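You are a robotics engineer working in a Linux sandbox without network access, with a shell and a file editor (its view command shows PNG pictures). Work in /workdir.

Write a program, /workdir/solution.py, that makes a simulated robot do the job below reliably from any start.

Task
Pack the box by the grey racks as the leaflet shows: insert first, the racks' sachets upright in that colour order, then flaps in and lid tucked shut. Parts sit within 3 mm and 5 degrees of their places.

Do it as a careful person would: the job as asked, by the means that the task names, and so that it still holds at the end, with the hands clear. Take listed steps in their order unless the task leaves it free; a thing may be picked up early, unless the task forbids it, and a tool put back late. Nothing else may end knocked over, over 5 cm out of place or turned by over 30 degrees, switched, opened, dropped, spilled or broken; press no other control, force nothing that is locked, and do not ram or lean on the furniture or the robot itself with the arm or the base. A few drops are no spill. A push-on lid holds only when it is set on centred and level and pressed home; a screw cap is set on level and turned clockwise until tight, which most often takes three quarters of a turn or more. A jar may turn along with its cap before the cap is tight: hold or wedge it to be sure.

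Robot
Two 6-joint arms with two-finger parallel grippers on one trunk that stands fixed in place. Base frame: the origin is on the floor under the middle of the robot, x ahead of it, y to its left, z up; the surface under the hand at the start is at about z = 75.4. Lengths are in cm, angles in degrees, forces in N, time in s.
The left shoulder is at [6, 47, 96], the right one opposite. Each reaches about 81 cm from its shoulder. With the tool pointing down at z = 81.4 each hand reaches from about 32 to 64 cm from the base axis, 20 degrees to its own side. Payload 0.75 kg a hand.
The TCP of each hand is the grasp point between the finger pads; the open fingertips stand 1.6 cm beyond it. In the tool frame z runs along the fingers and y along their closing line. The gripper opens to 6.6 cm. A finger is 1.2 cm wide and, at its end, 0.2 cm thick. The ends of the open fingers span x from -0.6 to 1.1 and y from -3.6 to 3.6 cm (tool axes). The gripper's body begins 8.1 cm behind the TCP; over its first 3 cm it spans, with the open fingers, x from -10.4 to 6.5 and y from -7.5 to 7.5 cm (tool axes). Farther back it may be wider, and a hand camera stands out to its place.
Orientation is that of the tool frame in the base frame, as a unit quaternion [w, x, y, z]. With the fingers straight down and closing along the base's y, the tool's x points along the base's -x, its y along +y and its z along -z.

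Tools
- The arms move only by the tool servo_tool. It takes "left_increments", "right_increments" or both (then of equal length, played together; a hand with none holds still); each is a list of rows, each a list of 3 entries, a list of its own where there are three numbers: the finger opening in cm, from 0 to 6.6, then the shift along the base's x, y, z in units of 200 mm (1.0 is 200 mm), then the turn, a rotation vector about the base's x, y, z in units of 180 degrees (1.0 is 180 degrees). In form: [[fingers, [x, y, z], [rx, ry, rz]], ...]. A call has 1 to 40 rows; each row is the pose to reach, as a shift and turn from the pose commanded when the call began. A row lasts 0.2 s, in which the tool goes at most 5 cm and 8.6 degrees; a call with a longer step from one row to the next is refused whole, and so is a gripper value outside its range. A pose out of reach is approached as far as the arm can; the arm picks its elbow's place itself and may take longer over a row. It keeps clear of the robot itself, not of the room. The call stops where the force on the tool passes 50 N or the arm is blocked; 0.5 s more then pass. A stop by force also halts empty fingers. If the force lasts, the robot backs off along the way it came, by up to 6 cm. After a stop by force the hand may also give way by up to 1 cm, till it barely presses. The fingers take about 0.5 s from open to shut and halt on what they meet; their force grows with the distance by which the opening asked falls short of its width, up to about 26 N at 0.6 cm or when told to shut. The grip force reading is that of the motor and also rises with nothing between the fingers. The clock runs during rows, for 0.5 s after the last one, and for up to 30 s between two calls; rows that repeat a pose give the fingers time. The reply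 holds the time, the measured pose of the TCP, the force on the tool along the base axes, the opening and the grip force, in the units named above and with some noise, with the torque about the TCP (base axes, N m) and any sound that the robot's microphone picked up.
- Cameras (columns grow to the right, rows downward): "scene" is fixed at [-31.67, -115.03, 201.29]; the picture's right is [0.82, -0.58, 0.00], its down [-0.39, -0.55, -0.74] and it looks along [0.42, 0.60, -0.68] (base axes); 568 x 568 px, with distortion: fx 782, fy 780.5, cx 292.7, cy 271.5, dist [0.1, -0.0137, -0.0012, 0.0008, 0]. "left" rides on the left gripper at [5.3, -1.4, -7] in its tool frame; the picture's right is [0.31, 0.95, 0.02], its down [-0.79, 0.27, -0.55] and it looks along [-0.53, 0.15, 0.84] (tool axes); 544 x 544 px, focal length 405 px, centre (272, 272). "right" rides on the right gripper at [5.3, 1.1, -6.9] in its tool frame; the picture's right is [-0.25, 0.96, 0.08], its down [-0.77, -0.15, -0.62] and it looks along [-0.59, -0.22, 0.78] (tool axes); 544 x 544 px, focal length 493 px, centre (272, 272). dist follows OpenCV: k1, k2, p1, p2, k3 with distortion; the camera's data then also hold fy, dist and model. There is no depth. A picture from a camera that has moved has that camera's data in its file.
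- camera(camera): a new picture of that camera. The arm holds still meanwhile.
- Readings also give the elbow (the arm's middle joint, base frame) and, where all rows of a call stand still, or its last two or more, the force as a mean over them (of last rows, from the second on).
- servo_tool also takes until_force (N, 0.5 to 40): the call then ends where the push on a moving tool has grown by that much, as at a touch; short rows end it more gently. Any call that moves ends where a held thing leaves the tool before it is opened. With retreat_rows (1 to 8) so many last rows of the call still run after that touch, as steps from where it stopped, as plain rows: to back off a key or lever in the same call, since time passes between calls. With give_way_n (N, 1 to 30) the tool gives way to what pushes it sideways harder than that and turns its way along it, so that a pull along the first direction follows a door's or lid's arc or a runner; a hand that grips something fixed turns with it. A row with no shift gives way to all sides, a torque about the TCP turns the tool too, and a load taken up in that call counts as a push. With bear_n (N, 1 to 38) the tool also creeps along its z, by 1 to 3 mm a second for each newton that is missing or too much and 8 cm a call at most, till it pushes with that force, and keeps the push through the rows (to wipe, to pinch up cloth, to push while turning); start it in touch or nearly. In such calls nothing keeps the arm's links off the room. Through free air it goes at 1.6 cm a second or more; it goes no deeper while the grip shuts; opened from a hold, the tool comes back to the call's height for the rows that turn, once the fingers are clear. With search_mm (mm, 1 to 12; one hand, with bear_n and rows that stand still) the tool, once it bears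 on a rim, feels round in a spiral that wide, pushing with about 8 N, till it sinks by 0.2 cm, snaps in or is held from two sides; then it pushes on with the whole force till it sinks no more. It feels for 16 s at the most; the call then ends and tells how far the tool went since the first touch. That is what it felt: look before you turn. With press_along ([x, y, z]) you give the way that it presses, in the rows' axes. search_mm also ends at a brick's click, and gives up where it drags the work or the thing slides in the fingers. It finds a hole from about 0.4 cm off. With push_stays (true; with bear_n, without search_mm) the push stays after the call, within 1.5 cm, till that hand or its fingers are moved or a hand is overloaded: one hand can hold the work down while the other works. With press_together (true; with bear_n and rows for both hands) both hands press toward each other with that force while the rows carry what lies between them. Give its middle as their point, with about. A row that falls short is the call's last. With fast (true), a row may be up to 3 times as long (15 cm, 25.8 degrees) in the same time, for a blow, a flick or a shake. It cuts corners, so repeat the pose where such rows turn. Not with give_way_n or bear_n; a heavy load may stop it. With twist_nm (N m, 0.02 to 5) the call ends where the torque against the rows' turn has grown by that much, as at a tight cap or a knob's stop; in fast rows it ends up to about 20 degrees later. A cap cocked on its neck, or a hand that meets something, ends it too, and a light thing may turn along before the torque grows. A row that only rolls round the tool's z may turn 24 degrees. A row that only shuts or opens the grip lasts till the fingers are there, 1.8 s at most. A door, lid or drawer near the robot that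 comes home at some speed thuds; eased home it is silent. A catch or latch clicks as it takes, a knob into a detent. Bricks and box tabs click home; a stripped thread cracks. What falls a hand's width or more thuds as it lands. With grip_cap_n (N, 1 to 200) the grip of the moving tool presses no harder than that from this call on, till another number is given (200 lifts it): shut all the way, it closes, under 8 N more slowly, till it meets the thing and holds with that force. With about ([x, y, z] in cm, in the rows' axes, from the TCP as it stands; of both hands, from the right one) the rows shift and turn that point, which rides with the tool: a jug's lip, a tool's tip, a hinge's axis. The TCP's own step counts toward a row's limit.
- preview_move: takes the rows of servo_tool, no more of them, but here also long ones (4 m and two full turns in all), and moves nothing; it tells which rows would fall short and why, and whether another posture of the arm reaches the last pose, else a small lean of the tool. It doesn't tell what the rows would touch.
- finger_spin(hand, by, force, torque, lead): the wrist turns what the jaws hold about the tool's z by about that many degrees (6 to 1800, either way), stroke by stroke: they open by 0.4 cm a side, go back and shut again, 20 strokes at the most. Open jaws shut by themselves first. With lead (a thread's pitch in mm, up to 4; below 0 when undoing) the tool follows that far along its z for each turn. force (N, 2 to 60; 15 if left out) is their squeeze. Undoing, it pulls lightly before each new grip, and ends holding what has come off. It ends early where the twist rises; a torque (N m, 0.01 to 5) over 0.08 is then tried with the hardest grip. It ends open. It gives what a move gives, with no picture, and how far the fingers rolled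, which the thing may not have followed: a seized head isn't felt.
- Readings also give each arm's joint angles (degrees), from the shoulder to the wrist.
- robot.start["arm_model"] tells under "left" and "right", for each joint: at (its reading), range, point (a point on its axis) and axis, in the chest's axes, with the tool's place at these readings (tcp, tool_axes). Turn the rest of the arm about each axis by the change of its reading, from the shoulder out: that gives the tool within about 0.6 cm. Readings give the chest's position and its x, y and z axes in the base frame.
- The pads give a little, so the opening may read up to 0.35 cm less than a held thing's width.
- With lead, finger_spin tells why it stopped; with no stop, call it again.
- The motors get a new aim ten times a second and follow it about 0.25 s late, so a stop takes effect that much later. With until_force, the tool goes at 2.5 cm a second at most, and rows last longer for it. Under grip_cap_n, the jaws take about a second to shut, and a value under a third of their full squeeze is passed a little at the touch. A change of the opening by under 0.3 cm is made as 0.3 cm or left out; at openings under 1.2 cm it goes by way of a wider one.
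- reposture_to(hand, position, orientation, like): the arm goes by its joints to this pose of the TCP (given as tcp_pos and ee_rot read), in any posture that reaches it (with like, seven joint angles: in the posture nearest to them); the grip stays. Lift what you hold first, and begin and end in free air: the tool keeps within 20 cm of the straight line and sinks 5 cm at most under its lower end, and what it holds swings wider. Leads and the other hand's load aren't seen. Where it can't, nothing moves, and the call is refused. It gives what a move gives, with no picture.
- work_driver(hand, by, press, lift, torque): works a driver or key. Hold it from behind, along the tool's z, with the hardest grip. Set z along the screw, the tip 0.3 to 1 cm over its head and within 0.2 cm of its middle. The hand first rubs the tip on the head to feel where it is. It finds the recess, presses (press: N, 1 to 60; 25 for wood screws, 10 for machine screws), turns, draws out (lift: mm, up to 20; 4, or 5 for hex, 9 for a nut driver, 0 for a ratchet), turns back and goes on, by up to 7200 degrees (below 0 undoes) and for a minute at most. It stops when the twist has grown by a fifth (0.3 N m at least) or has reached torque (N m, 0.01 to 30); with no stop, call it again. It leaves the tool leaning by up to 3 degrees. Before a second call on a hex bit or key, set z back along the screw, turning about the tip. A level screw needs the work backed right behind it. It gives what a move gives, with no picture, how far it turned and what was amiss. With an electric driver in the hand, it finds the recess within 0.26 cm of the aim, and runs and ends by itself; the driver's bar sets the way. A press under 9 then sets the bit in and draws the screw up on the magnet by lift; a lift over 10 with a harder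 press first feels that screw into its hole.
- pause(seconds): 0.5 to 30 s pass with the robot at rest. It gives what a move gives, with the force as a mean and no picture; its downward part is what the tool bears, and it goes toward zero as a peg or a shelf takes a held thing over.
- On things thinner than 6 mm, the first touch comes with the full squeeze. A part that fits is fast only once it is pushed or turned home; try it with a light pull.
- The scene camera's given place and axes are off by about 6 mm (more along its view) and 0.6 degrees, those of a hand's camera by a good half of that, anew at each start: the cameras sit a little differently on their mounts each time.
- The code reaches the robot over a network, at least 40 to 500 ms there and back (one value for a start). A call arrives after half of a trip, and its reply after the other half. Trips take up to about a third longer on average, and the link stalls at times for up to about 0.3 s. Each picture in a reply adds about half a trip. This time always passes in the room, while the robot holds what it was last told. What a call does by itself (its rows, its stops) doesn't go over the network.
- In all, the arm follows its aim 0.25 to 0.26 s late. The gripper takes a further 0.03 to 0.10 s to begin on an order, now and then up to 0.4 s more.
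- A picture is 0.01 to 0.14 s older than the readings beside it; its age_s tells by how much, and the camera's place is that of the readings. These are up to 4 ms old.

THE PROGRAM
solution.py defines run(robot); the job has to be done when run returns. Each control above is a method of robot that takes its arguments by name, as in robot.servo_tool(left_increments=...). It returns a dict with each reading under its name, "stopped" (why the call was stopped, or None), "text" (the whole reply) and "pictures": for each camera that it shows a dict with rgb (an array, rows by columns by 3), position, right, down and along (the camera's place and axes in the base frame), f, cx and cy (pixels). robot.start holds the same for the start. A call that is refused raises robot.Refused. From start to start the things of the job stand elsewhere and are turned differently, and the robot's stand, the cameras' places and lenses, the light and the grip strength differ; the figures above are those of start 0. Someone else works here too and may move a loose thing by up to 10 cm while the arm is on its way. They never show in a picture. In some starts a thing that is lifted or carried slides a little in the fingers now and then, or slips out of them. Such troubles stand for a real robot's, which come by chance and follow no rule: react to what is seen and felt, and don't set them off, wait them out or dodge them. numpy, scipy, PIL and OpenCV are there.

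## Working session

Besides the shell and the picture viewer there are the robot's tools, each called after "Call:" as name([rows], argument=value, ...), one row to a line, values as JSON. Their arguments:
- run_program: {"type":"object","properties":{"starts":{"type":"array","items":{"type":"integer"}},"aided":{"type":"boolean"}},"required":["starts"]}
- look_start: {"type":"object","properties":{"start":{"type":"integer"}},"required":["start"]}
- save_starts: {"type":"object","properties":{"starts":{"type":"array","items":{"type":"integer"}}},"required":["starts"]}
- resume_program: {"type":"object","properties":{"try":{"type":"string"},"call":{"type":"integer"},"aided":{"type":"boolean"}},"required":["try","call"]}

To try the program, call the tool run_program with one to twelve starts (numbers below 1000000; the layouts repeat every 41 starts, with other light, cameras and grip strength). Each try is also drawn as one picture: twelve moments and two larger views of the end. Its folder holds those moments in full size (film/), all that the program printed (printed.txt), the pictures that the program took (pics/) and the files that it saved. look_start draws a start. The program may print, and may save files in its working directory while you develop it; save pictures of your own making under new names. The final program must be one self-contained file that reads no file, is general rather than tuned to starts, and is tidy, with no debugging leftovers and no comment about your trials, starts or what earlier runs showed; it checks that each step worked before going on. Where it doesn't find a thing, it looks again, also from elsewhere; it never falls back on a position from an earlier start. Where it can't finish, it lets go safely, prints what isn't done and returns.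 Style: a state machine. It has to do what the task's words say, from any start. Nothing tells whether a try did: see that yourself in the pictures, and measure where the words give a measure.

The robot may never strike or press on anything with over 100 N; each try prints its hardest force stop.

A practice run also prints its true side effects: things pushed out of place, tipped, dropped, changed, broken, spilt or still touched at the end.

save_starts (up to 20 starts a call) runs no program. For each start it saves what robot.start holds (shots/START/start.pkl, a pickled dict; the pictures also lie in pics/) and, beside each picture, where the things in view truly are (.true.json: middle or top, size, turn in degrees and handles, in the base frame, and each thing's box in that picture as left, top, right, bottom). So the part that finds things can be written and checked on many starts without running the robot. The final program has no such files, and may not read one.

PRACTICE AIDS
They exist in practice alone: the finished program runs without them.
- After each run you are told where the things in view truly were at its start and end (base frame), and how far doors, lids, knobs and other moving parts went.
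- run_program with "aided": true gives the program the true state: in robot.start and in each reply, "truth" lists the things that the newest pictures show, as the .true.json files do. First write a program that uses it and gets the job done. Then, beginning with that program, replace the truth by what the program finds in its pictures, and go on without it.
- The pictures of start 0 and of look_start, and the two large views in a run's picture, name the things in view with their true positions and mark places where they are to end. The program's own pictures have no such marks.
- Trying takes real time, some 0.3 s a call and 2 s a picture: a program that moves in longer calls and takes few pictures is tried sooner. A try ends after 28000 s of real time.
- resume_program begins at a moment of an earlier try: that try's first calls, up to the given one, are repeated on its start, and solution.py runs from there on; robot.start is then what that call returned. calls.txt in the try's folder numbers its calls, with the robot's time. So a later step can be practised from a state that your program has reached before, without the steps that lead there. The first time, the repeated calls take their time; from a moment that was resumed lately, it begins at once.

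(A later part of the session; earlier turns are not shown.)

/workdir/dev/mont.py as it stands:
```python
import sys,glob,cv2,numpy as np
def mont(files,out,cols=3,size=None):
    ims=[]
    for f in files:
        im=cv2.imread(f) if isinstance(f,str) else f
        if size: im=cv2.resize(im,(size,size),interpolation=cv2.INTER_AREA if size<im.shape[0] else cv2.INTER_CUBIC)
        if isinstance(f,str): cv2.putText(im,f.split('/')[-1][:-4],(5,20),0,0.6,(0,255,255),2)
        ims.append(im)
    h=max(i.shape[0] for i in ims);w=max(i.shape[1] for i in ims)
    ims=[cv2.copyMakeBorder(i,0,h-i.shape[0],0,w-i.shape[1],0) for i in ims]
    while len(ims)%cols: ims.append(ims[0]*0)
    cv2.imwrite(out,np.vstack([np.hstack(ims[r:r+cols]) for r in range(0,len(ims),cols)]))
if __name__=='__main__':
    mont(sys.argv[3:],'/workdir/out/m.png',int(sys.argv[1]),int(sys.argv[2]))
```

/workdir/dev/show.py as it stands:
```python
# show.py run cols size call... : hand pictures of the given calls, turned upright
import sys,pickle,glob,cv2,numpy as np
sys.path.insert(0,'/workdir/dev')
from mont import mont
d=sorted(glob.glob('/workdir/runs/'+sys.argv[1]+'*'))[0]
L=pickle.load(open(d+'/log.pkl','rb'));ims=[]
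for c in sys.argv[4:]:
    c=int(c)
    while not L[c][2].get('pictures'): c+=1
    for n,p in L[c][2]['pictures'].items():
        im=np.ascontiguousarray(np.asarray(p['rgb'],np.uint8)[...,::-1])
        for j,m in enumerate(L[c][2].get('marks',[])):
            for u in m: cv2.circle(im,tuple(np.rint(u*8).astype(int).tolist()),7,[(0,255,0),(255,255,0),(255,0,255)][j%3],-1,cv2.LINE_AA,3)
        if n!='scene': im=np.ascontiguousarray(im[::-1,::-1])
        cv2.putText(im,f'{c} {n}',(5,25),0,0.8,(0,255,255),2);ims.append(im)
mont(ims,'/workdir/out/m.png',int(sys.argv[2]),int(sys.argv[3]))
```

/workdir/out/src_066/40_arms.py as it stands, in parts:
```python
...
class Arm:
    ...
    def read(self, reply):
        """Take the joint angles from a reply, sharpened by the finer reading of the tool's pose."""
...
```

```bash
cd /workdir && cat dev/tk2.py | head -30; awk '/== fold_flaps/{f=1} f' runs/067_start255/notes.txt | grep -E "==|TELL" | cut -c1-150 | sed -n 1,21p;  awk '/== lower_lid/{f=1} f' runs/067_start255/notes.txt | grep -E "==|TELL r|  lid|TROUBLE" | sed -e 's/flaps.*//' | cut -c1-130 | sed -n 28,90p
```

```text
import sys,glob,re
for d in sorted(sum([glob.glob('/workdir/runs/'+a+'*') for a in sys.argv[1:]],[])):
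    N=open(d+'/notes.txt').read()
    for part in N.split('== tuck_lid')[1:]:
        part=part.split('== ')[0]
        U=re.findall(r'UNDER \[.*?\] (\S+) \[ *(\S+).*?near \[ *(\S+) +\S+ +([\d.]+) *\] angle (\S+) W (\S+)',part)
        print(d[-3:],' | '.join('%.2f/%.1f a%.0f w%.1f'%(-float(x),float(z),float(a),float(w))+('?' if float(s)<.88 else '') for s,bx,x,z,a,w in U[1:9]))
[430 748s] == fold_flaps
[435 769s]   TELL l [-2.53  8.69  6.08] lid 115.20 b 38.00 w 0.00 G 0.00 lean 15 [34.5, 1.6, 78.2] -85.00 0  flaps 114.30 124.60
[436 773s]   TELL r [-3.15 -5.75  7.04] lid 115.20 b 38.00 w 0.04 G 1.50 lean -121 [35.0, 2.2, 78.2] -85.00 0 thud flaps 100.30 -0.00
[437 777s]   TELL l [-3.24  5.47  7.12] lid 115.20 b 38.00 w 0.00 G 0.10 lean 15 [35.0, 2.4, 78.1] -86.00 0 thud flaps -0.00 -0.00
[438 780s]   TELL l [-3.38  9.   13.61] lid 115.20 b 38.00 w 0.00 G 0.10 lean 15 [35.0, 2.5, 78.2] -86.00 0  flaps 42.90 -0.00
[439 782s]   TELL r [-3.28 -9.22 12.82] lid 115.20 b 38.00 w 0.00 G 0.00 lean -121 [34.9, 2.4, 78.2] -86.00 0  flaps 42.90 36.30
[439 782s] == check_flaps
[443 790s] == lower_lid
[447 807s]   TELL r [-3.11 -5.78  7.13] lid 115.20 b 38.00 w 0.04 G 0.00 lean -120 [34.9, 2.5, 78.2] -86.00 0 thud flaps 42.90 -0.00
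[448 812s]   TELL l [-1.41  5.92  8.75] lid 74.80 b 38.00 w 6.59 G 0.10 lean 27 [34.8, 2.6, 78.2] -84.00 0  flaps 42.90 -0.00
[449 814s]   TELL l [-1.28  5.81  7.09] lid 71.80 b 38.00 w 6.59 G 0.00 lean 27 [34.8, 2.6, 78.2] -84.00 0 thud flaps -0.00 -0.00
[450 816s]   TELL l [-0.91  6.01  7.15] lid 64.00 b 38.00 w 5.66 G 0.10 lean 34 [34.8, 2.6, 78.1] -85.00 0  flaps -0.00 -0.00
[451 818s]   TELL l [-0.9   5.89  7.13] lid 55.60 b 38.00 w 5.00 G 0.00 lean 37 [34.6, 2.6, 78.2] -84.00 0  flaps -0.00 -0.00
[452 819s]   TELL l [-0.73  5.74  7.17] lid 43.30 b 37.10 w 4.07 G 0.10 lean 36 [34.5, 2.7, 78.1] -83.00 0 thud flaps -0.00 -0.00
[453 821s]   TELL l [-0.76  5.76  7.18] lid 43.70 b 37.60 w 4.11 G 0.10 lean 36 [34.7, 2.5, 78.1] -83.00 0  flaps -0.00 -0.00
[454 828s]   TELL r [-3.02 -3.99 12.82] lid 32.30 b 41.80 w 0.07 G 0.80 lean -133 [35.1, 2.5, 78.1] -77.00 0  flaps -0.00 11.80
[455 831s]   TELL l [-0.59  9.79  8.53] lid 31.40 b 35.30 w 4.11 G 0.10 lean 36 [35.3, 3.0, 78.2] -76.00 0  flaps 11.50 11.50
[456 834s]   TELL l [ 0.44 16.57 14.53] lid 31.40 b 35.30 w 4.11 G 0.00 lean 5 [35.3, 3.0, 78.2] -76.00 0  flaps 11.50 11.50
[457 836s]   TELL r [-4.72 -4.41  8.25] lid 6.60 b 35.30 w 0.04 G 0.10 lean -137 [36.2, 3.4, 78.2] -73.00 0  flaps 2.90 2.90
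[458 838s]   TELL r [-4.75 -4.11 14.07] lid 34.20 b 35.30 w 0.04 G 0.10 lean -138 [36.2, 3.4, 78.2] -72.00 0  flaps 12.70 12.70
[458 838s] == check_lid
[525 968s]   TELL r [-3.78 -2.03  7.87] lid 7.10 b 104.80 w 5.48 G 6.30 lean -4 [34.8, 4.5, 79.1] -69.00 12  
[526 972s]   TELL r [-6.61 -2.05 12.12] lid 7.00 b 37.30 w 5.22 G 0.00 lean 2 [35.0, 3.2, 78.2] -65.00 0  
[527 975s] == check_lid
[532 987s]   lid 6 0.72 out 0.79
[532 987s] == tuck_lid
[539 1007s]   TELL r [-7.8  -2.16  8.75] lid 7.00 b 37.30 w 5.70 G 0.00 lean 6 [34.0, 3.1, 78.2] -68.00 0  
[542 1010s]   TELL r [-5.   -2.03  7.36] lid 2.30 b 38.00 w 4.59 G 0.10 lean 14 [34.0, 3.1, 78.2] -68.00 0  
[543 1013s]   TELL r [-4.83 -1.86  7.24] lid 1.00 b 38.00 w 4.66 G 2.50 lean 12 [34.6, 3.5, 78.2] -69.00 0  
[545 1016s]   TELL r [-5.   -1.92  7.11] lid 0.90 b 35.60 w 4.77 G 4.90 lean 7 [35.1, 3.9, 78.3] -70.00 1  
[547 1018s]   TELL r [-2.26 -3.19  7.45] lid 0.80 b 34.30 w 4.55 G 0.10 lean -3 [33.8, 3.3, 78.2] -73.00 0  
[548 1023s]   TELL r [-4.77 -3.18 15.43] lid 0.90 b 34.30 w 4.59 G 0.10 lean 7 [33.8, 3.3, 78.2] -72.00 0  
[549 1026s] == check_lid
[554 1037s]   lid 1 0.65 out 0.75
[554 1037s] == tuck_lid
[561 1057s]   TELL r [-8.19 -1.67  9.02] lid 0.90 b 34.40 w 5.77 G 0.00 lean 6 [33.2, 3.2, 78.2] -74.00 0  
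[564 1060s]   TELL r [-4.86 -2.35  7.78] lid 0.90 b 34.40 w 4.55 G 0.00 lean 14 [33.2, 3.2, 78.2] -74.00 0  
[565 1063s]   TELL r [-2.93 -2.38  7.78] lid 0.90 b 34.40 w 4.55 G 0.10 lean 13 [33.2, 3.2, 78.2] -74.00 0  
[567 1066s]   TELL r [-2.71 -2.22  7.38] lid 0.90 b 34.40 w 4.55 G 0.10 lean 7 [33.2, 3.2, 78.2] -74.00 0  
[569 1068s]   TELL r [-4.51 -1.73  7.66] lid 0.90 b 34.40 w 4.55 G 0.00 lean 6 [32.9, 3.2, 78.2] -75.00 0  
[571 1070s]   TELL r [-4.57 -1.62  7.35] lid 0.80 b 34.40 w 4.55 G 0.10 lean 6 [33.0, 3.3, 78.2] -76.00 0  
[573 1073s]   TELL r [-4.2  -1.64  7.51] lid 0.60 b 30.80 w 4.55 G 0.00 lean -4 [33.2, 3.2, 78.2] -74.00 0  
[574 1077s]   TELL r [-6.7  -1.66 15.1 ] lid 1.00 b 36.80 w 4.55 G 0.00 lean 6 [33.2, 3.2, 78.2] -74.00 0  
[575 1080s] == check_lid
[580 1090s]   lid 0 0.72 out 0.78
[580 1090s] == tuck_lid
[587 1110s]   TELL r [-8.21 -1.85  8.79] lid 1.00 b 36.80 w 5.55 G 0.10 lean 6 [32.6, 3.2, 78.2] -76.00 0  
[590 1114s]   TELL r [-4.78 -2.04  7.44] lid 1.00 b 36.80 w 4.55 G 0.00 lean 15 [32.6, 3.2, 78.2] -76.00 0  
[591 1116s]   TELL r [-3.18 -1.87  7.68] lid 1.00 b 36.80 w 4.55 G 0.10 lean 13 [32.6, 3.2, 78.2] -76.00 0  
[593 1119s]   TELL r [-2.8  -1.97  7.58] lid 1.00 b 36.80 w 4.55 G 0.10 lean 7 [32.6, 3.2, 78.2] -76.00 0  
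[595 1121s]   TELL r [-4.52 -1.57  7.51] lid 1.00 b 36.80 w 4.55 G 0.00 lean 7 [32.5, 3.2, 78.2] -76.00 0  
[597 1124s]   TELL r [-3.88 -1.64  7.55] lid 0.90 b 36.80 w 4.55 G 0.00 lean -4 [32.5, 3.2, 78.2] -76.00 0  
[598 1128s]   TELL r [-6.44 -1.65 15.37] lid 1.00 b 36.80 w 4.55 G 0.00 lean 6 [32.5, 3.2, 78.2] -76.00 0  
[599 1131s] == check_lid
[604 1142s]   lid 0 0.72 out 0.80
[604 1142s] == tuck_lid
[611 1162s]   TELL r [-8.47 -1.84  8.74] lid 1.00 b 36.80 w 5.74 G 0.10 lean 6 [32.1, 3.2, 78.2] -77.00 0  
[614 1166s]   TELL r [-5.98 -1.62  7.67] lid 1.00 b 36.80 w 4.55 G 0.20 lean 15 [32.1, 3.2, 78.2] -77.00 0  
[615 1168s]   TELL r [-4.26 -1.47  7.97] lid 1.00 b 36.80 w 4.55 G 0.10 lean 14 [32.1, 3.2, 78.2] -77.00 0  
[617 1171s]   TELL r [-4.08 -1.64  7.77] lid 1.00 b 36.80 w 4.55 G 0.10 lean 7 [32.1, 3.2, 78.2] -77.00 0  
[619 1174s]   TELL r [-3.34 -1.81  7.5 ] lid 0.50 b 27.20 w 4.48 G 0.00 lean -4 [32.1, 3.3, 78.2] -78.00 0  
[620 1178s]   TELL r [-5.95 -1.99 14.78] lid 1.10 b 39.00 w 4.55 G 0.00 lean 6 [32.1, 3.3, 78.2] -78.00 0  
[621 1181s] == check_lid
[626 1192s]   lid 0 0.73 out 0.80
[626 1192s] == tuck_lid
[633 1212s]   TELL r [-8.42 -2.05  8.81] lid 1.10 b 39.00 w 5.70 G 0.00 lean 6 [31.6, 3.3, 78.2] -79.00 0  
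[636 1216s]   TELL r [-6.16 -1.57  7.41] lid 1.10 b 39.00 w 4.70 G 0.00 lean 15 [31.6, 3.3, 78.2] -79.00 0  
[637 1218s]   TELL r [-4.3  -1.57  7.86] lid 1.10 b 38.90 w 4.70 G 0.20 lean 13 [31.6, 3.3, 78.2] -79.00 0  
[639 1221s]   TELL r [-3.97 -1.64  7.75] lid 1.10 b 38.90 w 4.70 G 0.00 lean 7 [31.6, 3.3, 78.2] -79.00 0  
[641 1223s]   TELL r [-5.23 -1.6   7.5 ] lid 1.10 b 38.90 w 4.70 G 0.10 lean 6 [31.6, 3.3, 78.2] -79.00 0  
[643 1226s]   TELL r [-4.05 -1.79  7.52] lid 0.80 b 34.40 w 4.70 G 0.20 lean -3 [31.6, 3.3, 78.2] -80.00 0  
[644 1230s]   TELL r [-6.66 -1.83 15.28] lid 0.90 b 36.70 w 4.70 G 0.00 lean 6 [31.6, 3.3, 78.2] -80.00 0  
[645 1233s] == check_lid
[650 1244s]   lid 0 0.73 out 0.80
[650 1244s] == tuck_lid
[652 1246s] == done
```

```bash
cd /workdir && python3 dev/show.py 067_start255 3 430 480 486 488 490 496 510
```

```text
(no output)
```

View /workdir/out/m.png

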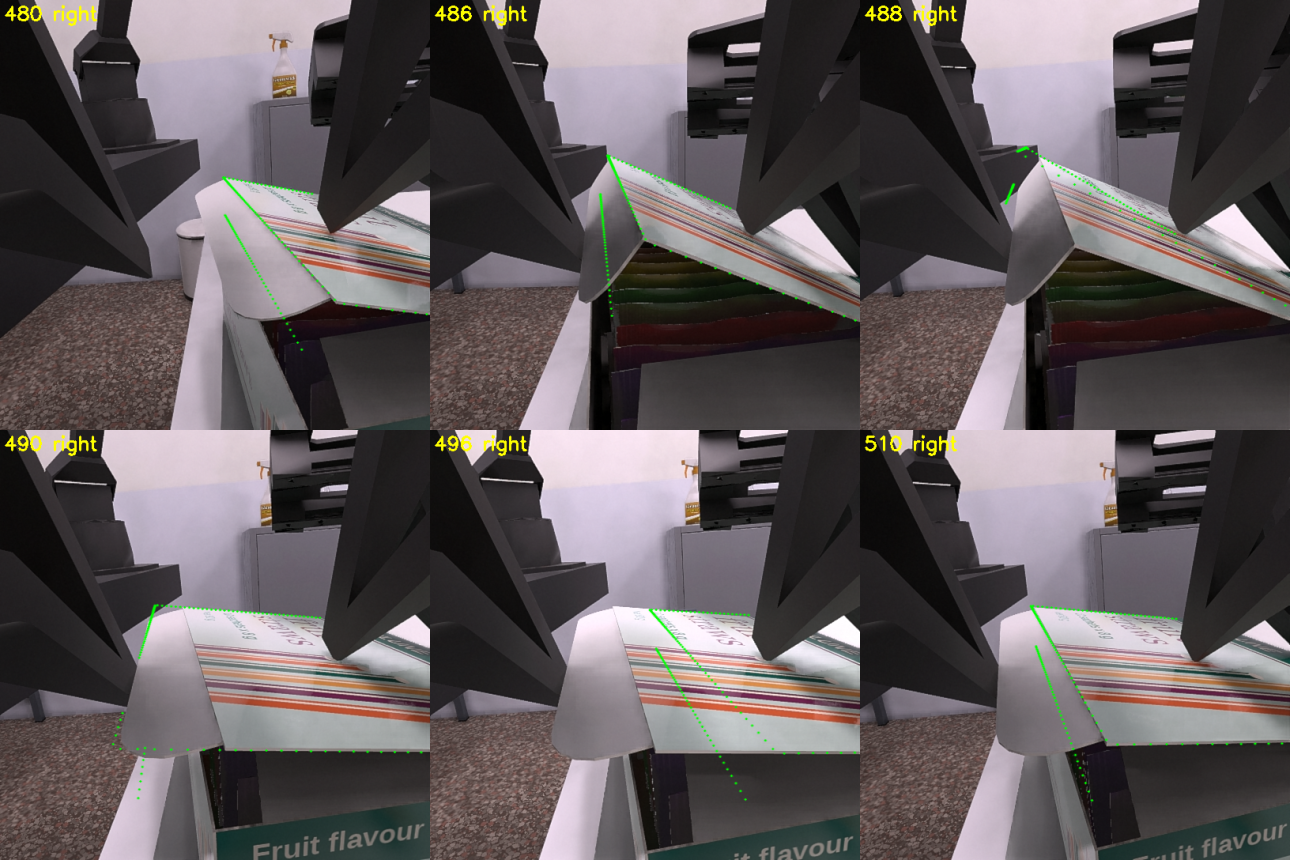

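```bash
cd /workdir && grep -n "TUCK\|LID_" src/20_shapes.py src/50_plan.py | head -20; sed -n '/^def lid_shape/,/^$/p;/^def lid_parts/,/^$/p' src/20_shapes.py; sed -n 75,97p src/50_plan.py; cat > dev/tk3.py <<'E'
import sys,glob,re
for d in sorted(sum([glob.glob('/workdir/runs/'+a+'*') for a in sys.argv[1:]],[])):
    N=open(d+'/notes.txt').read();k=re.findall(r' k (\d\.\d+)',N)
    for part in N.split('== tuck_lid')[1:3]:
        part=part.split('== ')[0]
        T=re.findall(r'TELL r \[ *(\S+) +\S+ +([\d.]+) *\] lid (\S+) b (\S+) w (\S+) G (\S+)',part)
        if T: print(d[-3:],k[-1][:4],'n%d'%part.count('UNDER'),' | '.join('l%.0f b%.0f G%.0f'%(float(l),float(b),float(G)) for x,z,l,b,w,G in T[1:7]))
E
python3 dev/tk3.py 061 062 064 067
```

```text
src/20_shapes.py:7:LID_HINGE = np.array([5.21, 0.0, 6.75])
src/20_shapes.py:8:LID_LENGTH, TUCK_LENGTH, FLAP_LENGTH = 10.17, 1.93, 2.5
src/20_shapes.py:9:LID_OPEN, TUCK_OPEN, FLAP_OPEN = 115.0, 37.0, 118.0
src/20_shapes.py:50:    return pose((0, angle, 0), LID_HINGE)
src/20_shapes.py:55:    return lid_pose(angle) @ pose((0, -bend, 0), (-LID_LENGTH, 0, 0))
src/20_shapes.py:66:    hinge = LID_HINGE + [0, 6.88, 0]
src/20_shapes.py:67:    crease, tip, far = apply(tuck_pose(angle, bend), [[0, 6.9, 0], [-TUCK_LENGTH, 5.8, 0], [-TUCK_LENGTH, 6.9, 0]])
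src/20_shapes.py:88:    return [lid_parts(lid, TUCK_OPEN)] + [flap_parts(side, angle) for side, angle in zip((1, -1), flaps)]
src/20_shapes.py:162:COVERED_BOX = box_shape([([], lid_parts(12, TUCK_OPEN)[1])])
src/50_plan.py:10:TUCK_OPENING, TUCK_AIM = 4.6, -4.72
src/50_plan.py:119:    def astride(self, x, z, lean, opening=TUCK_OPENING, aside=0.0):
src/50_plan.py:125:        return self.touch(LID_HINGE + (behind, self.line + aside, above), pointing(yaw, 40), self.FLANK)
def lid_parts(angle, bend):
    hinge = LID_HINGE + [0, 6.88, 0]
    crease, tip, far = apply(tuck_pose(angle, bend), [[0, 6.9, 0], [-TUCK_LENGTH, 5.8, 0], [-TUCK_LENGTH, 6.9, 0]])
    flip = np.array([1, -1, 1])
    return (both_sides([[hinge, crease]]) + [[crease, crease * flip], [tip, tip * flip]],
            [[hinge, hinge * flip, crease], [crease, crease * flip, far]])

def lid_shape(bend):
    """The lid in its own axes."""
    return Shape(*(apply(inv(lid_pose(0)), parts) for parts in lid_parts(0, bend)), step=0.25)

    lid = apply(lid_pose(lid_angle), lattice([-4, -7, -10.2], np.linspace(-7, 7, 5), 0))
    return balls_at(scale * np.vstack([rim, lid]))


class Closing:
    """The tool poses for closing a box. Places are nominal and in the box's axes."""

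    RIGHT_TURN = rot_x(25) @ pointing(-15, 35)
    FLANK = (1.2, -1.15, -0.55)

    def __init__(self, box, scale):
        self.box, self.scale = box, scale
        self.line = np.clip(3 - box[1, 3], -1, 3)    # along which the two hands work against each other

    def touch(self, place, turn, point):
        """The tool pose with this turn that puts a point of the tool at the place."""
        return self.box @ shift(*self.scale * np.array(place)) @ turn @ inv(shift(*point))

    def straddle(self, hand, place, opening, lean, pitch):
        """One finger behind the other, the near one at the place, the hand leaning toward the robot."""
        turn = rot_y(-lean) @ pointing(-90 * SIDE[hand], pitch)
        return self.touch(place, turn, (0.76, -SIDE[hand] * opening / 2, 1.6))

217 0.96 n7 l16 b39 G0 | l20 b69 G3 | l25 b98 G4 | l25 b95 G6 | l17 b53 G11 | l4 b20 G9
217 0.96 n4 l15 b40 G0 | l17 b68 G2 | l24 b97 G3 | l8 b97 G2 | l-0 b90 G0 | l-0 b90 G0
218 0.97 n8 l12 b35 G0 | l17 b77 G2 | l21 b106 G2 | l21 b110 G3 | l19 b111 G3 | l2 b92 G0
219 0.97 n4 l12 b37 G0 | l19 b58 G3 | l15 b112 G2 | l6 b94 G2 | l-0 b90 G0 | l5 b94 G0
220 0.98 n6 l12 b39 G0 | l17 b90 G0 | l14 b108 G1 | l8 b95 G1 | l-0 b90 G0 | l-0 b90 G0
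221 0.95 n5 l14 b39 G0 | l19 b75 G1 | l14 b100 G1 | l6 b95 G0 | l-0 b90 G0 | l-0 b90 G0
222 1.00 n4 l13 b39 G0 | l17 b81 G2 | l9 b96 G0 | l6 b94 G2 | l-0 b90 G0 | l-0 b90 G0
223 0.95 n7 l14 b36 G0 | l18 b61 G3 | l17 b109 G2 | l10 b91 G1 | l9 b102 G6 | l9 b102 G7
224 1.01 n5 l14 b36 G0 | l20 b68 G3 | l11 b106 G1 | l8 b99 G4 | l-0 b90 G0 | l-0 b90 G0
225 0.95 n4 l12 b36 G0 | l20 b75 G1 | l17 b106 G2 | l11 b102 G2 | l8 b99 G3 | l-0 b90 G1
227 1.03 n4 l11 b39 G0 | l16 b82 G2 | l10 b96 G2 | l8 b96 G2 | l-0 b90 G0 | l-0 b90 G0
228 0.96 n13 l13 b42 G0 | l19 b81 G1 | l18 b108 G2 | l13 b109 G3 | l10 b95 G2 | l10 b95 G1
229 0.98 n19 l14 b39 G0 | l14 b60 G1 | l14 b48 G8 | l20 b112 G7 | l20 b112 G8 | l20 b112 G8
229 0.98 n5 l12 b41 G0 | l18 b69 G2 | l20 b107 G3 | l13 b107 G1 | l6 b94 G2 | l-0 b90 G0
230 0.97 n3 l13 b38 G0 | l20 b72 G1 | l9 b96 G0 | l5 b94 G1 | l-0 b90 G0 | l-0 b90 G0
231 1.00 n3 l12 b35 G0 | l13 b56 G2 | l14 b101 G1 | l6 b95 G1 | l-0 b90 G0 | l-0 b90 G0
232 1.01 n9 l13 b40 G0 | l17 b77 G1 | l7 b52 G1 | l2 b37 G3 | l4 b37 G1 | l2 b37 G3
232 1.01 n2 l13 b36 G0 | l18 b82 G1 | l11 b91 G1 | l1 b30 G0 | l14 b37 G0
234 1.00 n4 l14 b39 G0 | l17 b78 G2 | l12 b103 G2 | l10 b99 G2 | l5 b94 G2 | l-0 b90 G0
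236 1.02 n5 l12 b35 G0 | l17 b66 G3 | l13 b107 G2 | l10 b98 G1 | l6 b95 G2 | l-0 b90 G0
237 0.99 n5 l13 b36 G0 | l20 b76 G2 | l21 b106 G2 | l11 b103 G3 | l10 b102 G4 | l7 b99 G5
238 0.98 n4 l15 b39 G0 | l14 b62 G2 | l12 b104 G1 | l9 b99 G3 | l5 b96 G4 | l-0 b90 G0
240 1.00 n6 l13 b40 G0 | l18 b77 G1 | l14 b104 G2 | l10 b101 G3 | l8 b99 G4 | l-0 b90 G0
233 0.96 n4 l13 b41 G0 | l18 b81 G1 | l14 b98 G1 | l10 b96 G1 | l4 b93 G0 | l-0 b90 G1
235 1.00 n5 l14 b36 G0 | l16 b71 G2 | l12 b104 G3 | l11 b103 G2 | l9 b100 G4 | l5 b94 G6
237 0.99 n3 l15 b39 G0 | l18 b77 G2 | l15 b104 G2 | l9 b99 G1 | l-0 b90 G0 | l-0 b90 G0
239 0.96 n5 l14 b40 G0 | l18 b76 G2 | l17 b100 G2 | l10 b95 G2 | l10 b95 G1 | l-0 b90 G0
241 1.01 n2 l11 b35 G0 | l1 b43 G0 | l1 b40 G1 | l0 b25 G0 | l13 b42 G0
241 1.01 n2 l10 b41 G0 | l2 b43 G0 | l1 b41 G1 | l0 b28 G0 | l12 b40 G0
242 0.99 n4 l14 b35 G0 | l19 b68 G3 | l12 b108 G2 | l6 b95 G2 | l-0 b90 G0 | l-0 b90 G0
244 1.03 n5 l14 b36 G0 | l19 b73 G1 | l21 b100 G3 | l11 b103 G3 | l-0 b90 G0 | l-0 b90 G0
250 0.96 n5 l12 b40 G0 | l19 b81 G1 | l18 b100 G2 | l10 b94 G1 | l9 b100 G4 | l-0 b90 G0
261 0.98 n7 l13 b39 G0 | l16 b78 G0 | l14 b107 G1 | l9 b96 G1 | l10 b87 G9 | l26 b35 G0
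261 0.98 n6 l12 b35 G0 | l20 b78 G2 | l11 b99 G2 | l12 b104 G5 | l10 b103 G5 | l-0 b90 G0
246 1.00 n10 l16 b39 G0 | l14 b47 G1 | l20 b111 G2 | l19 b112 G6 | l12 b109 G7 | l8 b99 G5
247 1.00 n6 l15 b39 G0 | l14 b52 G2 | l16 b112 G3 | l14 b110 G3 | l9 b100 G5 | l-0 b90 G0
248 1.00 n4 l15 b35 G0 | l19 b60 G2 | l14 b102 G1 | l10 b99 G1 | l6 b94 G2 | l-0 b90 G0
249 1.00 n10 l14 b39 G0 | l16 b55 G3 | l19 b112 G4 | l14 b112 G7 | l13 b110 G6 | l4 b94 G1
251 0.95 n9 l15 b39 G0 | l17 b66 G2 | l15 b107 G2 | l9 b100 G2 | l8 b99 G2 | l-0 b90 G0
252 1.01 n11 l14 b36 G0 | l12 b45 G1 | l18 b112 G4 | l16 b112 G7 | l14 b112 G7 | l13 b110 G4
252 1.01 n5 l13 b42 G0 | l17 b64 G2 | l16 b52 G11 | l13 b110 G5 | l-0 b90 G0 | l3 b93 G0
253 1.01 n4 l14 b35 G0 | l20 b63 G3 | l13 b107 G2 | l5 b94 G1 | l-0 b90 G0 | l-0 b90 G0
254 1.00 n5 l12 b38 G0 | l19 b67 G3 | l12 b105 G2 | l7 b95 G1 | l-0 b90 G0 | l-0 b90 G0
255 0.95 n21 l14 b35 G0 | l20 b56 G2 | l26 b80 G7 | l25 b74 G10 | l8 b20 G9 | l10 b20 G9
255 0.95 n2 l2 b38 G0 | l1 b38 G2 | l1 b36 G5 | l1 b34 G0 | l1 b34 G0
256 1.00 n3 l13 b39 G0 | l18 b57 G2 | l14 b103 G2 | l8 b96 G2 | l-0 b90 G0 | l-0 b90 G0
291 0.96 n4 l13 b39 G0 | l16 b56 G4 | l10 b91 G1 | l5 b94 G2 | l-0 b90 G0 | l-0 b90 G0
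299 0.96 n7 l14 b35 G0 | l15 b45 G1 | l25 b88 G4 | l25 b86 G6 | l24 b85 G8 | l16 b58 G12
299 0.96 n6 l13 b38 G0 | l15 b44 G1 | l24 b112 G3 | l22 b112 G5 | l18 b112 G6 | l6 b95 G4
```

```bash
cd /workdir && ls out | grep src_06; for v in 062 064; do sed -n '/def bend_flap/,/^$/p' out/src_$v/70_job.py; done; for r in 064_start241 067_start299 067_start252 062_start232; do echo $r; awk '/== tuck_lid/{f++} f==1' runs/$r/notes.txt | grep -E "TELL|UNDER" | sed -e 's/UNDER \[[^]]*\]/UNDER/' -e 's/flaps.*//' -e 's/^\[\([0-9]*\) [0-9]*s\] */\1 /' | cut -c1-120 | sed -n 3,13p; done
```

```text
src_060
src_061
src_062
src_064
src_064b
src_066
    def bend_flap(self, box, angle):
        """Catch the tuck flap's edge from below with the near finger, lower at each try, and bend the flap down."""
        astride = Closing(box, self.world.scale).astride
        edge = LID_HINGE[2] + np.sin(np.radians([angle, angle - 42])) @ (LID_LENGTH, TUCK_LENGTH)
        z = max(min(7.85, edge - 0.35) - 0.15 * (self.visits["tuck_lid", None] - 1), 7)
        self.rig.grip("right", TUCK_OPENING)
        self.rig.settle("right", astride(-6.8, z, min(12.5 * (8.58 - z), 15)), (0.4, 0.25, 0.2))
        tell(self, 'right')  #D
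        self.push("right", astride(-6.2, z, min(12.5 * (8.58 - z), 15)), astride(-5.6, 7.7, 13), astride(-5, 7.7, 13), touching=False)

    def bend_flap(self, box, angle):
        """Catch the tuck flap's edge from below with the near finger, lower at each try, and bend the flap down."""
        astride = Closing(box, self.world.scale).astride
        edge = LID_HINGE[2] + np.sin(np.radians([angle, angle - 42])) @ (LID_LENGTH, TUCK_LENGTH)
        z = max(min(7.85, edge - 0.35) - 0.15 * (self.visits["tuck_lid"] - 1), 7)
        lean = min(12.5 * (8.58 - z), 15)
        self.rig.grip("right", TUCK_OPENING)
        self.rig.settle("right", astride(-6.8, z, lean), (0.4, 0.25, 0.2))
        tell(self, 'right')  #D
        self.push("right", astride(-6.2, z, lean), astride(-5.6, 7.7, 13), astride(-5, 7.7, 13), touching=False)

064_start241
483 UNDER 0.92 [-0.43 -0.27  0.91] near [-8.43  1.68 10.55] angle 25.62 W 5.77
486 TELL r [-6.09  1.78  8.1 ] lid 10.60 b 34.70 w 4.56 G 0.00 lean 9 [49.0, -1.0, 77.7] -68.00 0  
487 TELL r [-4.73  1.51  7.26] lid 1.30 b 43.30 w 4.60 G 0.00 lean 12 [49.0, -1.0, 77.7] -68.00 0  
488 TELL l [6.83 1.02 5.91] lid 1.30 b 43.30 w 0.00 G 0.10 lean 0 [49.0, -1.0, 77.7] -68.00 0  
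489 TELL r [-4.48  1.61  7.43] lid 1.10 b 39.50 w 4.64 G 1.40 lean 7 [49.2, -0.7, 77.7] -69.00 0  
490 UNDER 0.83 [ 1.56 -0.04  0.22] near [-6.85  2.84  7.1 ] angle 6.51 W 4.64
491 TELL r [-3.52  1.53  7.7 ] lid 0.40 b 24.60 w 4.52 G 0.10 lean -3 [50.1, -0.8, 77.7] -63.00 0  
492 TELL r [-5.17  1.72 15.25] lid 12.70 b 41.50 w 4.56 G 0.10 lean 6 [49.6, -1.3, 77.7] -62.00 0  
493 TELL l [10.06 10.05 11.02] lid 13.00 b 41.50 w 0.00 G 0.10 lean -0 [49.6, -1.3, 77.7] -62.00 0  
067_start299
582 UNDER 0.86 [-0.62 -0.   -2.32] near [-8.41 -2.78  8.49] angle 16.56 W 5.75
584 TELL r [-6.34 -2.35  8.05] lid 14.00 b 35.30 w 4.56 G 0.00 lean 11 [41.7, 10.8, 78.4] -76.00 0  
585 TELL r [-5.41 -2.55  7.76] lid 14.90 b 44.80 w 4.59 G 0.60 lean 13 [41.9, 11.1, 78.4] -77.00 0  
586 TELL l [ 6.39 -3.32  5.73] lid 16.00 b 50.90 w 0.03 G 0.10 lean 1 [41.9, 11.1, 78.4] -77.00 0  
587 TELL r [-4.13 -2.53  8.7 ] lid 25.20 b 88.50 w 4.69 G 3.70 lean 9 [41.9, 11.1, 78.4] -77.00 0  
588 UNDER 0.84 [-0.36  0.09 -1.86] near [-4.63 -1.85  8.36] angle 25.24 W 4.69
589 TELL r [-4.13 -2.46  8.74] lid 24.70 b 86.20 w 4.76 G 6.30 lean 7 [42.0, 11.1, 78.5] -76.00 1  
590 UNDER 0.88 [-0.13  0.12 -1.55] near [-4.74 -1.82  8.48] angle 25.40 W 4.76
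591 TELL r [-4.19 -2.44  8.59] lid 23.70 b 84.70 w 4.79 G 8.40 lean 7 [42.1, 11.1, 78.6] -76.00 2  
592 UNDER 0.88 [-0.13  0.17 -1.4 ] near [-4.71 -1.51  8.38] angle 25.32 W 4.79
593 TELL r [-5.04 -2.45  7.77] lid 15.50 b 58.20 w 5.44 G 12.40 lean 7 [42.2, 11.1, 78.7] -75.00 3  
067_start252
509 UNDER 0.92 [-0.85  0.09  1.65] near [-8.11  1.74  8.56] angle 16.86 W 5.69
511 TELL r [-7.05  1.44  8.01] lid 14.40 b 35.50 w 4.49 G 0.00 lean 11 [40.3, 0.2, 79.4] -93.00 0  
512 TELL r [-6.66  1.45  7.41] lid 12.30 b 45.40 w 4.51 G 1.30 lean 13 [40.8, 0.4, 79.4] -92.00 0  
513 TELL l [5.79 0.81 5.63] lid 12.40 b 45.80 w 0.00 G 0.10 lean 0 [40.8, 0.4, 79.4] -92.00 0  
514 TELL r [-4.73  1.45  7.94] lid 18.50 b 112.00 w 4.63 G 4.50 lean 8 [40.3, 0.2, 79.4] -94.00 0 thud 
515 UNDER 0.92 [-0.89  0.09 -0.01] near [-4.28  1.51  7.83] angle 18.71 W 4.63
517 UNDER 0.92 [-0.89  0.08  0.32] near [-4.66  1.49  7.53] angle 16.25 W 5.26
518 TELL r [-4.8   1.43  7.64] lid 15.50 b 112.00 w 4.85 G 7.20 lean 7 [40.2, 0.1, 79.4] -94.00 0  
519 UNDER 0.92 [-1.01  0.04 -0.12] near [-4.32  1.35  7.58] angle 16.14 W 4.85
521 UNDER 0.91 [-1.02  0.04 -0.29] near [-4.58  1.37  7.45] angle 15.04 W 5.21
522 TELL r [-4.8   1.48  7.54] lid 14.30 b 112.00 w 4.82 G 6.80 lean 7 [40.0, 0.1, 79.4] -95.00 0  
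062_start232
431 UNDER 0.84 [-0.56  0.03 -1.14] near [-8.28  1.12  8.34] angle 15.71 W 5.72
433 TELL r [-5.92  1.96  8.33] lid 12.90 b 39.50 w 4.52 G 0.00 lean 9 [36.5, -1.0, 77.4] -90.00 0  
434 TELL r [-4.37  1.85  8.18] lid 17.20 b 77.30 w 4.56 G 1.10 lean 13 [36.5, -1.0, 77.4] -90.00 0  
435 TELL l [6.69 0.51 6.57] lid 15.70 b 64.30 w 0.00 G 0.10 lean 1 [36.9, -1.2, 77.4] -91.00 0  
436 TELL r [-4.31  1.87  7.99] lid 7.30 b 52.50 w 4.54 G 0.70 lean 7 [36.9, -1.1, 77.4] -92.00 0  
437 UNDER 0.85 [ 1.61 -0.16 -0.88] near [-6.91  2.52  7.62] angle 8.57 W 4.54
438 TELL r [-4.01  1.73  7.56] lid 2.30 b 37.40 w 4.62 G 2.90 lean 6 [37.9, -1.4, 77.4] -92.00 0  
439 UNDER 0.78 [-0.26 -0.15 -1.04] near [-3.75  2.05  7.18] angle 9.59 W 4.62
440 TELL r [-3.97  1.32  7.91] lid 4.50 b 37.40 w 4.56 G 1.30 lean 8 [37.7, -1.4, 77.4] -92.00 0  
441 UNDER 0.77 [ 1.81 -0.27 -0.17] near [-5.94  2.12  7.64] angle 10.19 W 4.56
442 TELL r [-3.96  1.27  7.58] lid 2.40 b 37.40 w 4.64 G 3.10 lean 6 [38.0, -1.5, 77.4] -91.00 0  
```

```bash
cd /workdir && grep -h -E "^\[(486|488|490|496) .*UNDER" runs/067_start255/notes.txt | cut -c1-125; grep -h -E "^\[(490) .*UNDER" runs/064_start241/notes.txt | cut -c1-125;  grep -h -E "^\[(437|441) .*UNDER" runs/062_start232/notes.txt | cut -c1-125; grep -n "== tuck_lid" runs/067_start299/notes.txt runs/061_start217/notes.txt runs/067_start252/notes.txt runs/064_start241/notes.txt; awk '/== tuck_lid/{f++} f==1' runs/067_start252/notes.txt | grep -E "TELL|UNDER" | sed -e 's/UNDER \[[^]]*\]/UNDER/' -e 's/flaps.*//' -e 's/^\[\([0-9]*\) [0-9]*s\] */\1 /' | cut -c1-120 | sed -n 14,28p; sed -n '/^class Rig/,$p' src/40_arms.py
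```

```text
[486 896s]   UNDER [0.71 0.67 0.68 0.69 0.71 0.77 0.78 0.76 0.79 0.75 0.72 0.7  0.68 0.77 0.77] 0.78 [-0.36  0.03 -1.74] near
[488 899s]   UNDER [0.88 0.88 0.7  0.63 0.67 0.71 0.76 0.77 0.74 0.73 0.72 0.7  0.7  0.67 0.65] 0.88 [-1.42 -0.27 -1.84] near
[490 901s]   UNDER [0.68 0.74 0.76 0.78 0.8  0.84 0.67 0.68 0.69 0.59 0.63 0.58 0.79 0.82 0.81] 0.84 [-1.38  0.28 -2.87] near
[496 916s]   UNDER [0.8  0.82 0.84 0.68 0.67 0.68 0.7  0.69 0.62 0.62 0.85 0.84 0.85 0.84 0.85] 0.85 [ 1.5  -0.05 -3.64] near
[490 811s]   UNDER [0.58 0.61 0.66 0.61 0.75 0.76 0.75 0.7  0.65 0.7  0.61 0.61 0.8  0.83 0.83] 0.83 [ 1.56 -0.04  0.22] near
[437 826s]   UNDER [0.64 0.7  0.72 0.73 0.77 0.78 0.72 0.66 0.73 0.77 0.76 0.8  0.82 0.85 0.85] 0.85 [ 1.61 -0.16 -0.88] near
[441 832s]   UNDER [0.46 0.45 0.48 0.58 0.62 0.67 0.67 0.72 0.7  0.67 0.57 0.48 0.71 0.72 0.77] 0.77 [ 1.81 -0.27 -0.17] near
runs/067_start299/notes.txt:536:[574 970s] == tuck_lid
runs/067_start299/notes.txt:581:[615 1044s] == tuck_lid
runs/061_start217/notes.txt:414:[429 880s] == tuck_lid
runs/061_start217/notes.txt:462:[471 972s] == tuck_lid
runs/067_start252/notes.txt:510:[501 885s] == tuck_lid
runs/067_start252/notes.txt:556:[541 952s] == tuck_lid
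runs/064_start241/notes.txt:449:[475 783s] == tuck_lid
runs/064_start241/notes.txt:474:[498 831s] == tuck_lid
runs/064_start241/notes.txt:499:[523 881s] == tuck_lid
runs/064_start241/notes.txt:529:[554 943s] == tuck_lid
runs/064_start241/notes.txt:539:[565 963s] == tuck_lid
runs/064_start241/notes.txt:549:[576 983s] == tuck_lid
runs/064_start241/notes.txt:559:[587 1004s] == tuck_lid
523 UNDER 0.92 [-1.19  0.03 -0.97] near [-4.35  1.31  7.48] angle 15.01 W 4.82
525 UNDER 0.91 [-1.25  0.05 -1.16] near [-4.66  1.28  7.35] angle 13.31 W 5.18
526 TELL r [-4.88  1.53  7.51] lid 13.20 b 110.30 w 4.75 G 4.50 lean 7 [39.6, 0.3, 79.4] -95.00 0  
527 UNDER 0.90 [-1.58  0.08 -1.49] near [-4.46  1.42  7.41] angle 13.67 W 4.75
529 UNDER 0.88 [-1.16  0.06 -1.95] near [-5.27  1.15  7.4 ] angle 10.93 W 5.06
531 UNDER 0.87 [-1.14  0.04 -1.5 ] near [-5.15  1.43  7.3 ] angle 8.86 W 4.27
532 TELL r [-5.76  1.41  6.84] lid 1.30 b 36.20 w 4.56 G 0.10 lean 6 [40.1, 0.2, 79.4] -95.00 0  
533 UNDER 0.84 [-2.19 -0.03 -1.03] near [-4.24  1.63  6.84] angle 5.76 W 4.56
534 TELL r [-6.73  1.34  7.22] lid 0.40 b 24.00 w 4.56 G 0.00 lean -3 [40.0, 0.4, 79.4] -95.00 0  
535 TELL r [-9.31  1.21 14.74] lid 13.30 b 41.90 w 4.56 G 0.00 lean 6 [40.1, 0.4, 79.4] -95.00 0  
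536 TELL l [ 8.88 10.87 10.83] lid 13.40 b 41.90 w 0.00 G 0.00 lean -1 [40.1, 0.4, 79.4] -95.00 0  
class Rig:
    """Moves the hands to true poses and takes their pictures."""

    def __init__(self, robot):
        self.robot = robot
        self.arms = {hand: Arm(robot.start, hand) for hand in HANDS}
        self.world = World(self.arms)

    def look(self, hand):
        arm = self.arms[hand]
        raw = self.robot.camera(camera=hand)["pictures"][hand]
        picture = Picture(raw, hand, arm.joints)
        if arm.mount is None:
            axes = Rotation.from_matrix(np.column_stack([raw["right"], raw["down"], raw["along"]]))
            given = inv(arm.reading) @ pose(axes.as_rotvec(degrees=True), raw["position"])
            arm.mount = camera_on_hand(picture, given, arm.width)
            if arm.mount is None:
                raise Trouble(f"the {hand} camera doesn't show its fingers")
        for piece in FINGER_PIECES:
            for corners in both_sides([np.add(piece, [0, arm.width / 2, 0])]):
                picture.cover(apply(inv(arm.mount), corners))
        return picture

    def path(self, hand, poses, speed):
        """Joint angles, one set a row, along straight lines through the poses; None if out of reach."""
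        here, joints, path = self.world.hand(hand), self.arms[hand].joints, []
        for goal in poses:
            by, turn = gap(here, goal)
            rows = int(np.ceil(max(norm(by) / (0.2 * speed), norm(turn) / min(7.0, 0.6 * speed + 1), 1e-6)))
            for part in np.arange(1, rows + 1) / rows:
                joints = self.world.joints_for(hand, moved(here, part * by, part * turn), joints)
                if joints is None:
                    return None
                path.append(joints)
            here = goal
        return path

    def go(self, hand, *poses, **how):
        return self.go_both({hand: poses}, **how)

    def go_both(self, routes, speed=16.0, opening=None, rest=1, touching=False, **options):
        """Take each hand through its poses. Gives the reason if the robot stopped early."""
        aimed, leads, before = {}, {}, {}
        for hand, poses in routes.items():
            arm, path = self.arms[hand], self.path(hand, poses, speed)
            if path is None:
                raise Trouble(f"a place is out of the {hand} hand's reach")
            aims, leads[hand] = arm.aims(path)
            aimed[hand] = self.within_row_limits(arm, [arm.joints + arm.lead] + aims)
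            before[hand] = arm.joints
            arm.opening = arm.opening if opening is None else float(opening)
        length = max(len(aims) for aims in aimed.values()) + rest
        stopped = None
        for first in range(0, length - 1, 40):
            rows = {}
            for hand, aims in aimed.items():
                arm = self.arms[hand]
                base, *goals = [arm.forward(aims[min(i, len(aims) - 1)]) for i in range(first, min(first + 41, length))]
                rows[hand + "_increments"] = [[arm.opening, (by / 20).tolist(), (turn / 180).tolist()]
                                              for by, turn in (gap(base, goal) for goal in goals)]
            reply = self.robot.servo_tool(**rows, **options)
            for arm in self.arms.values():
                arm.read(reply)
            stopped = reply["stopped"] or ("a row fell short" if "hand out of reach" in reply["text"] else None)
            if stopped:
                break
        for hand, aims in aimed.items():
            arm = self.arms[hand]
            behind, play = aims[-1] - arm.joints, arm.play(arm.reading)
            went = arm.joints - before[hand]
            if stopped:
                arm.lead = np.zeros(6)
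            elif touching:
                arm.lead = behind
            else:
                far = np.ptp(aims, axis=0) > 2 * play + 0.5
                slid = np.abs(went) > np.where(np.sign(went) * behind > -0.3 * play, 0.12, 0.3)
                arm.lead = np.select([far, slid], [leads[hand], np.sign(went) * play], behind).clip(-play, play)
            self.world.hand_went(hand, np.abs(went).max())
        return stopped

    @staticmethod
    def within_row_limits(arm, aims):
        out = aims[:1]
        for a, b in zip(aims, aims[1:]):
            by, turn = gap(arm.forward(a), arm.forward(b))
            out += list(np.linspace(a, b, int(max(norm(by) / 4.6, norm(turn) / 8.0, np.abs(b - a).max() / 15)) + 2)[1:])
        return out

    def move(self, hand, *poses, **how):
        stopped = self.go(hand, *poses, **how)
        if stopped:
            raise Trouble(f"the {hand} hand was stopped: {stopped}")

    def bend_wrist(self, hand):
        """Bend a wrist that is straight or bent backward the usual way, lest the next path turn it over."""
        arm = self.arms[hand]
        if arm.joints[Arm.WRIST_BEND] < 4:
            like = np.r_[arm.joints[:3], 0, 12, wrap(arm.joints[3] + arm.joints[5])]
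            turn = np.roll(Rotation.from_matrix(arm.forward(like)[:3, :3]).as_quat(), 1)
            arm.read(self.robot.reposture_to(hand=hand, position=(arm.reading[:3, 3] + (0, 0, 3)).tolist(),
                                             orientation=turn.tolist(), like=np.insert(like, 2, 0).tolist()))
            arm.lead = np.zeros(6)
            note('  BENT', hand, like, arm.joints)  #D

    def lift(self, hand, height, **how):
        """Raise a hand; one that was pressing on something takes more than one go."""
        goal = moved(self.world.hand(hand), (0, 0, height))
        for _ in range(4):
            self.move(hand, goal, **how)
            if goal[2, 3] - self.world.hand(hand)[2, 3] < 0.3 + 0.1 * height:
                return
            note('  RELIFT', float(height), float(goal[2, 3] - self.world.hand(hand)[2, 3]))  #D

    def settle(self, hand, goal, within, hop=1.4):
        """Come down on the goal, and again from above until the hand is there: short steps are followed poorly.

        Part of each miss is chance, so only part of it is made up for. Gives the last miss."""
        aim, held_up = goal, 0
        for hops in range(7):
            self.move(hand, *[moved(aim, (0, 0, hop))] * (hops > 0), aim, speed=4.5, rest=0)
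            by, _ = gap(goal, self.world.hand(hand))
            aim, miss = moved(goal, 0.35 * by.clip(-0.5, 0.5) * (1, 1, hops > 0)), apply(rot_z(-yaw_of(goal)), by)
            note('  settle', hand[0], hops, miss)  #D
            held_up += miss[2] > 0.7
            if held_up == 2 or (np.abs(miss) < np.multiply(within, 1 + 0.12 * hops)).all():
                break
        return miss

    def grip(self, hand, opening, **options):
        """Work the fingers with the arm at rest. Gives the opening that they reach."""
        self.go(hand, opening=opening, rest=3, touching=True, **options)
        return self.arms[hand].width
```

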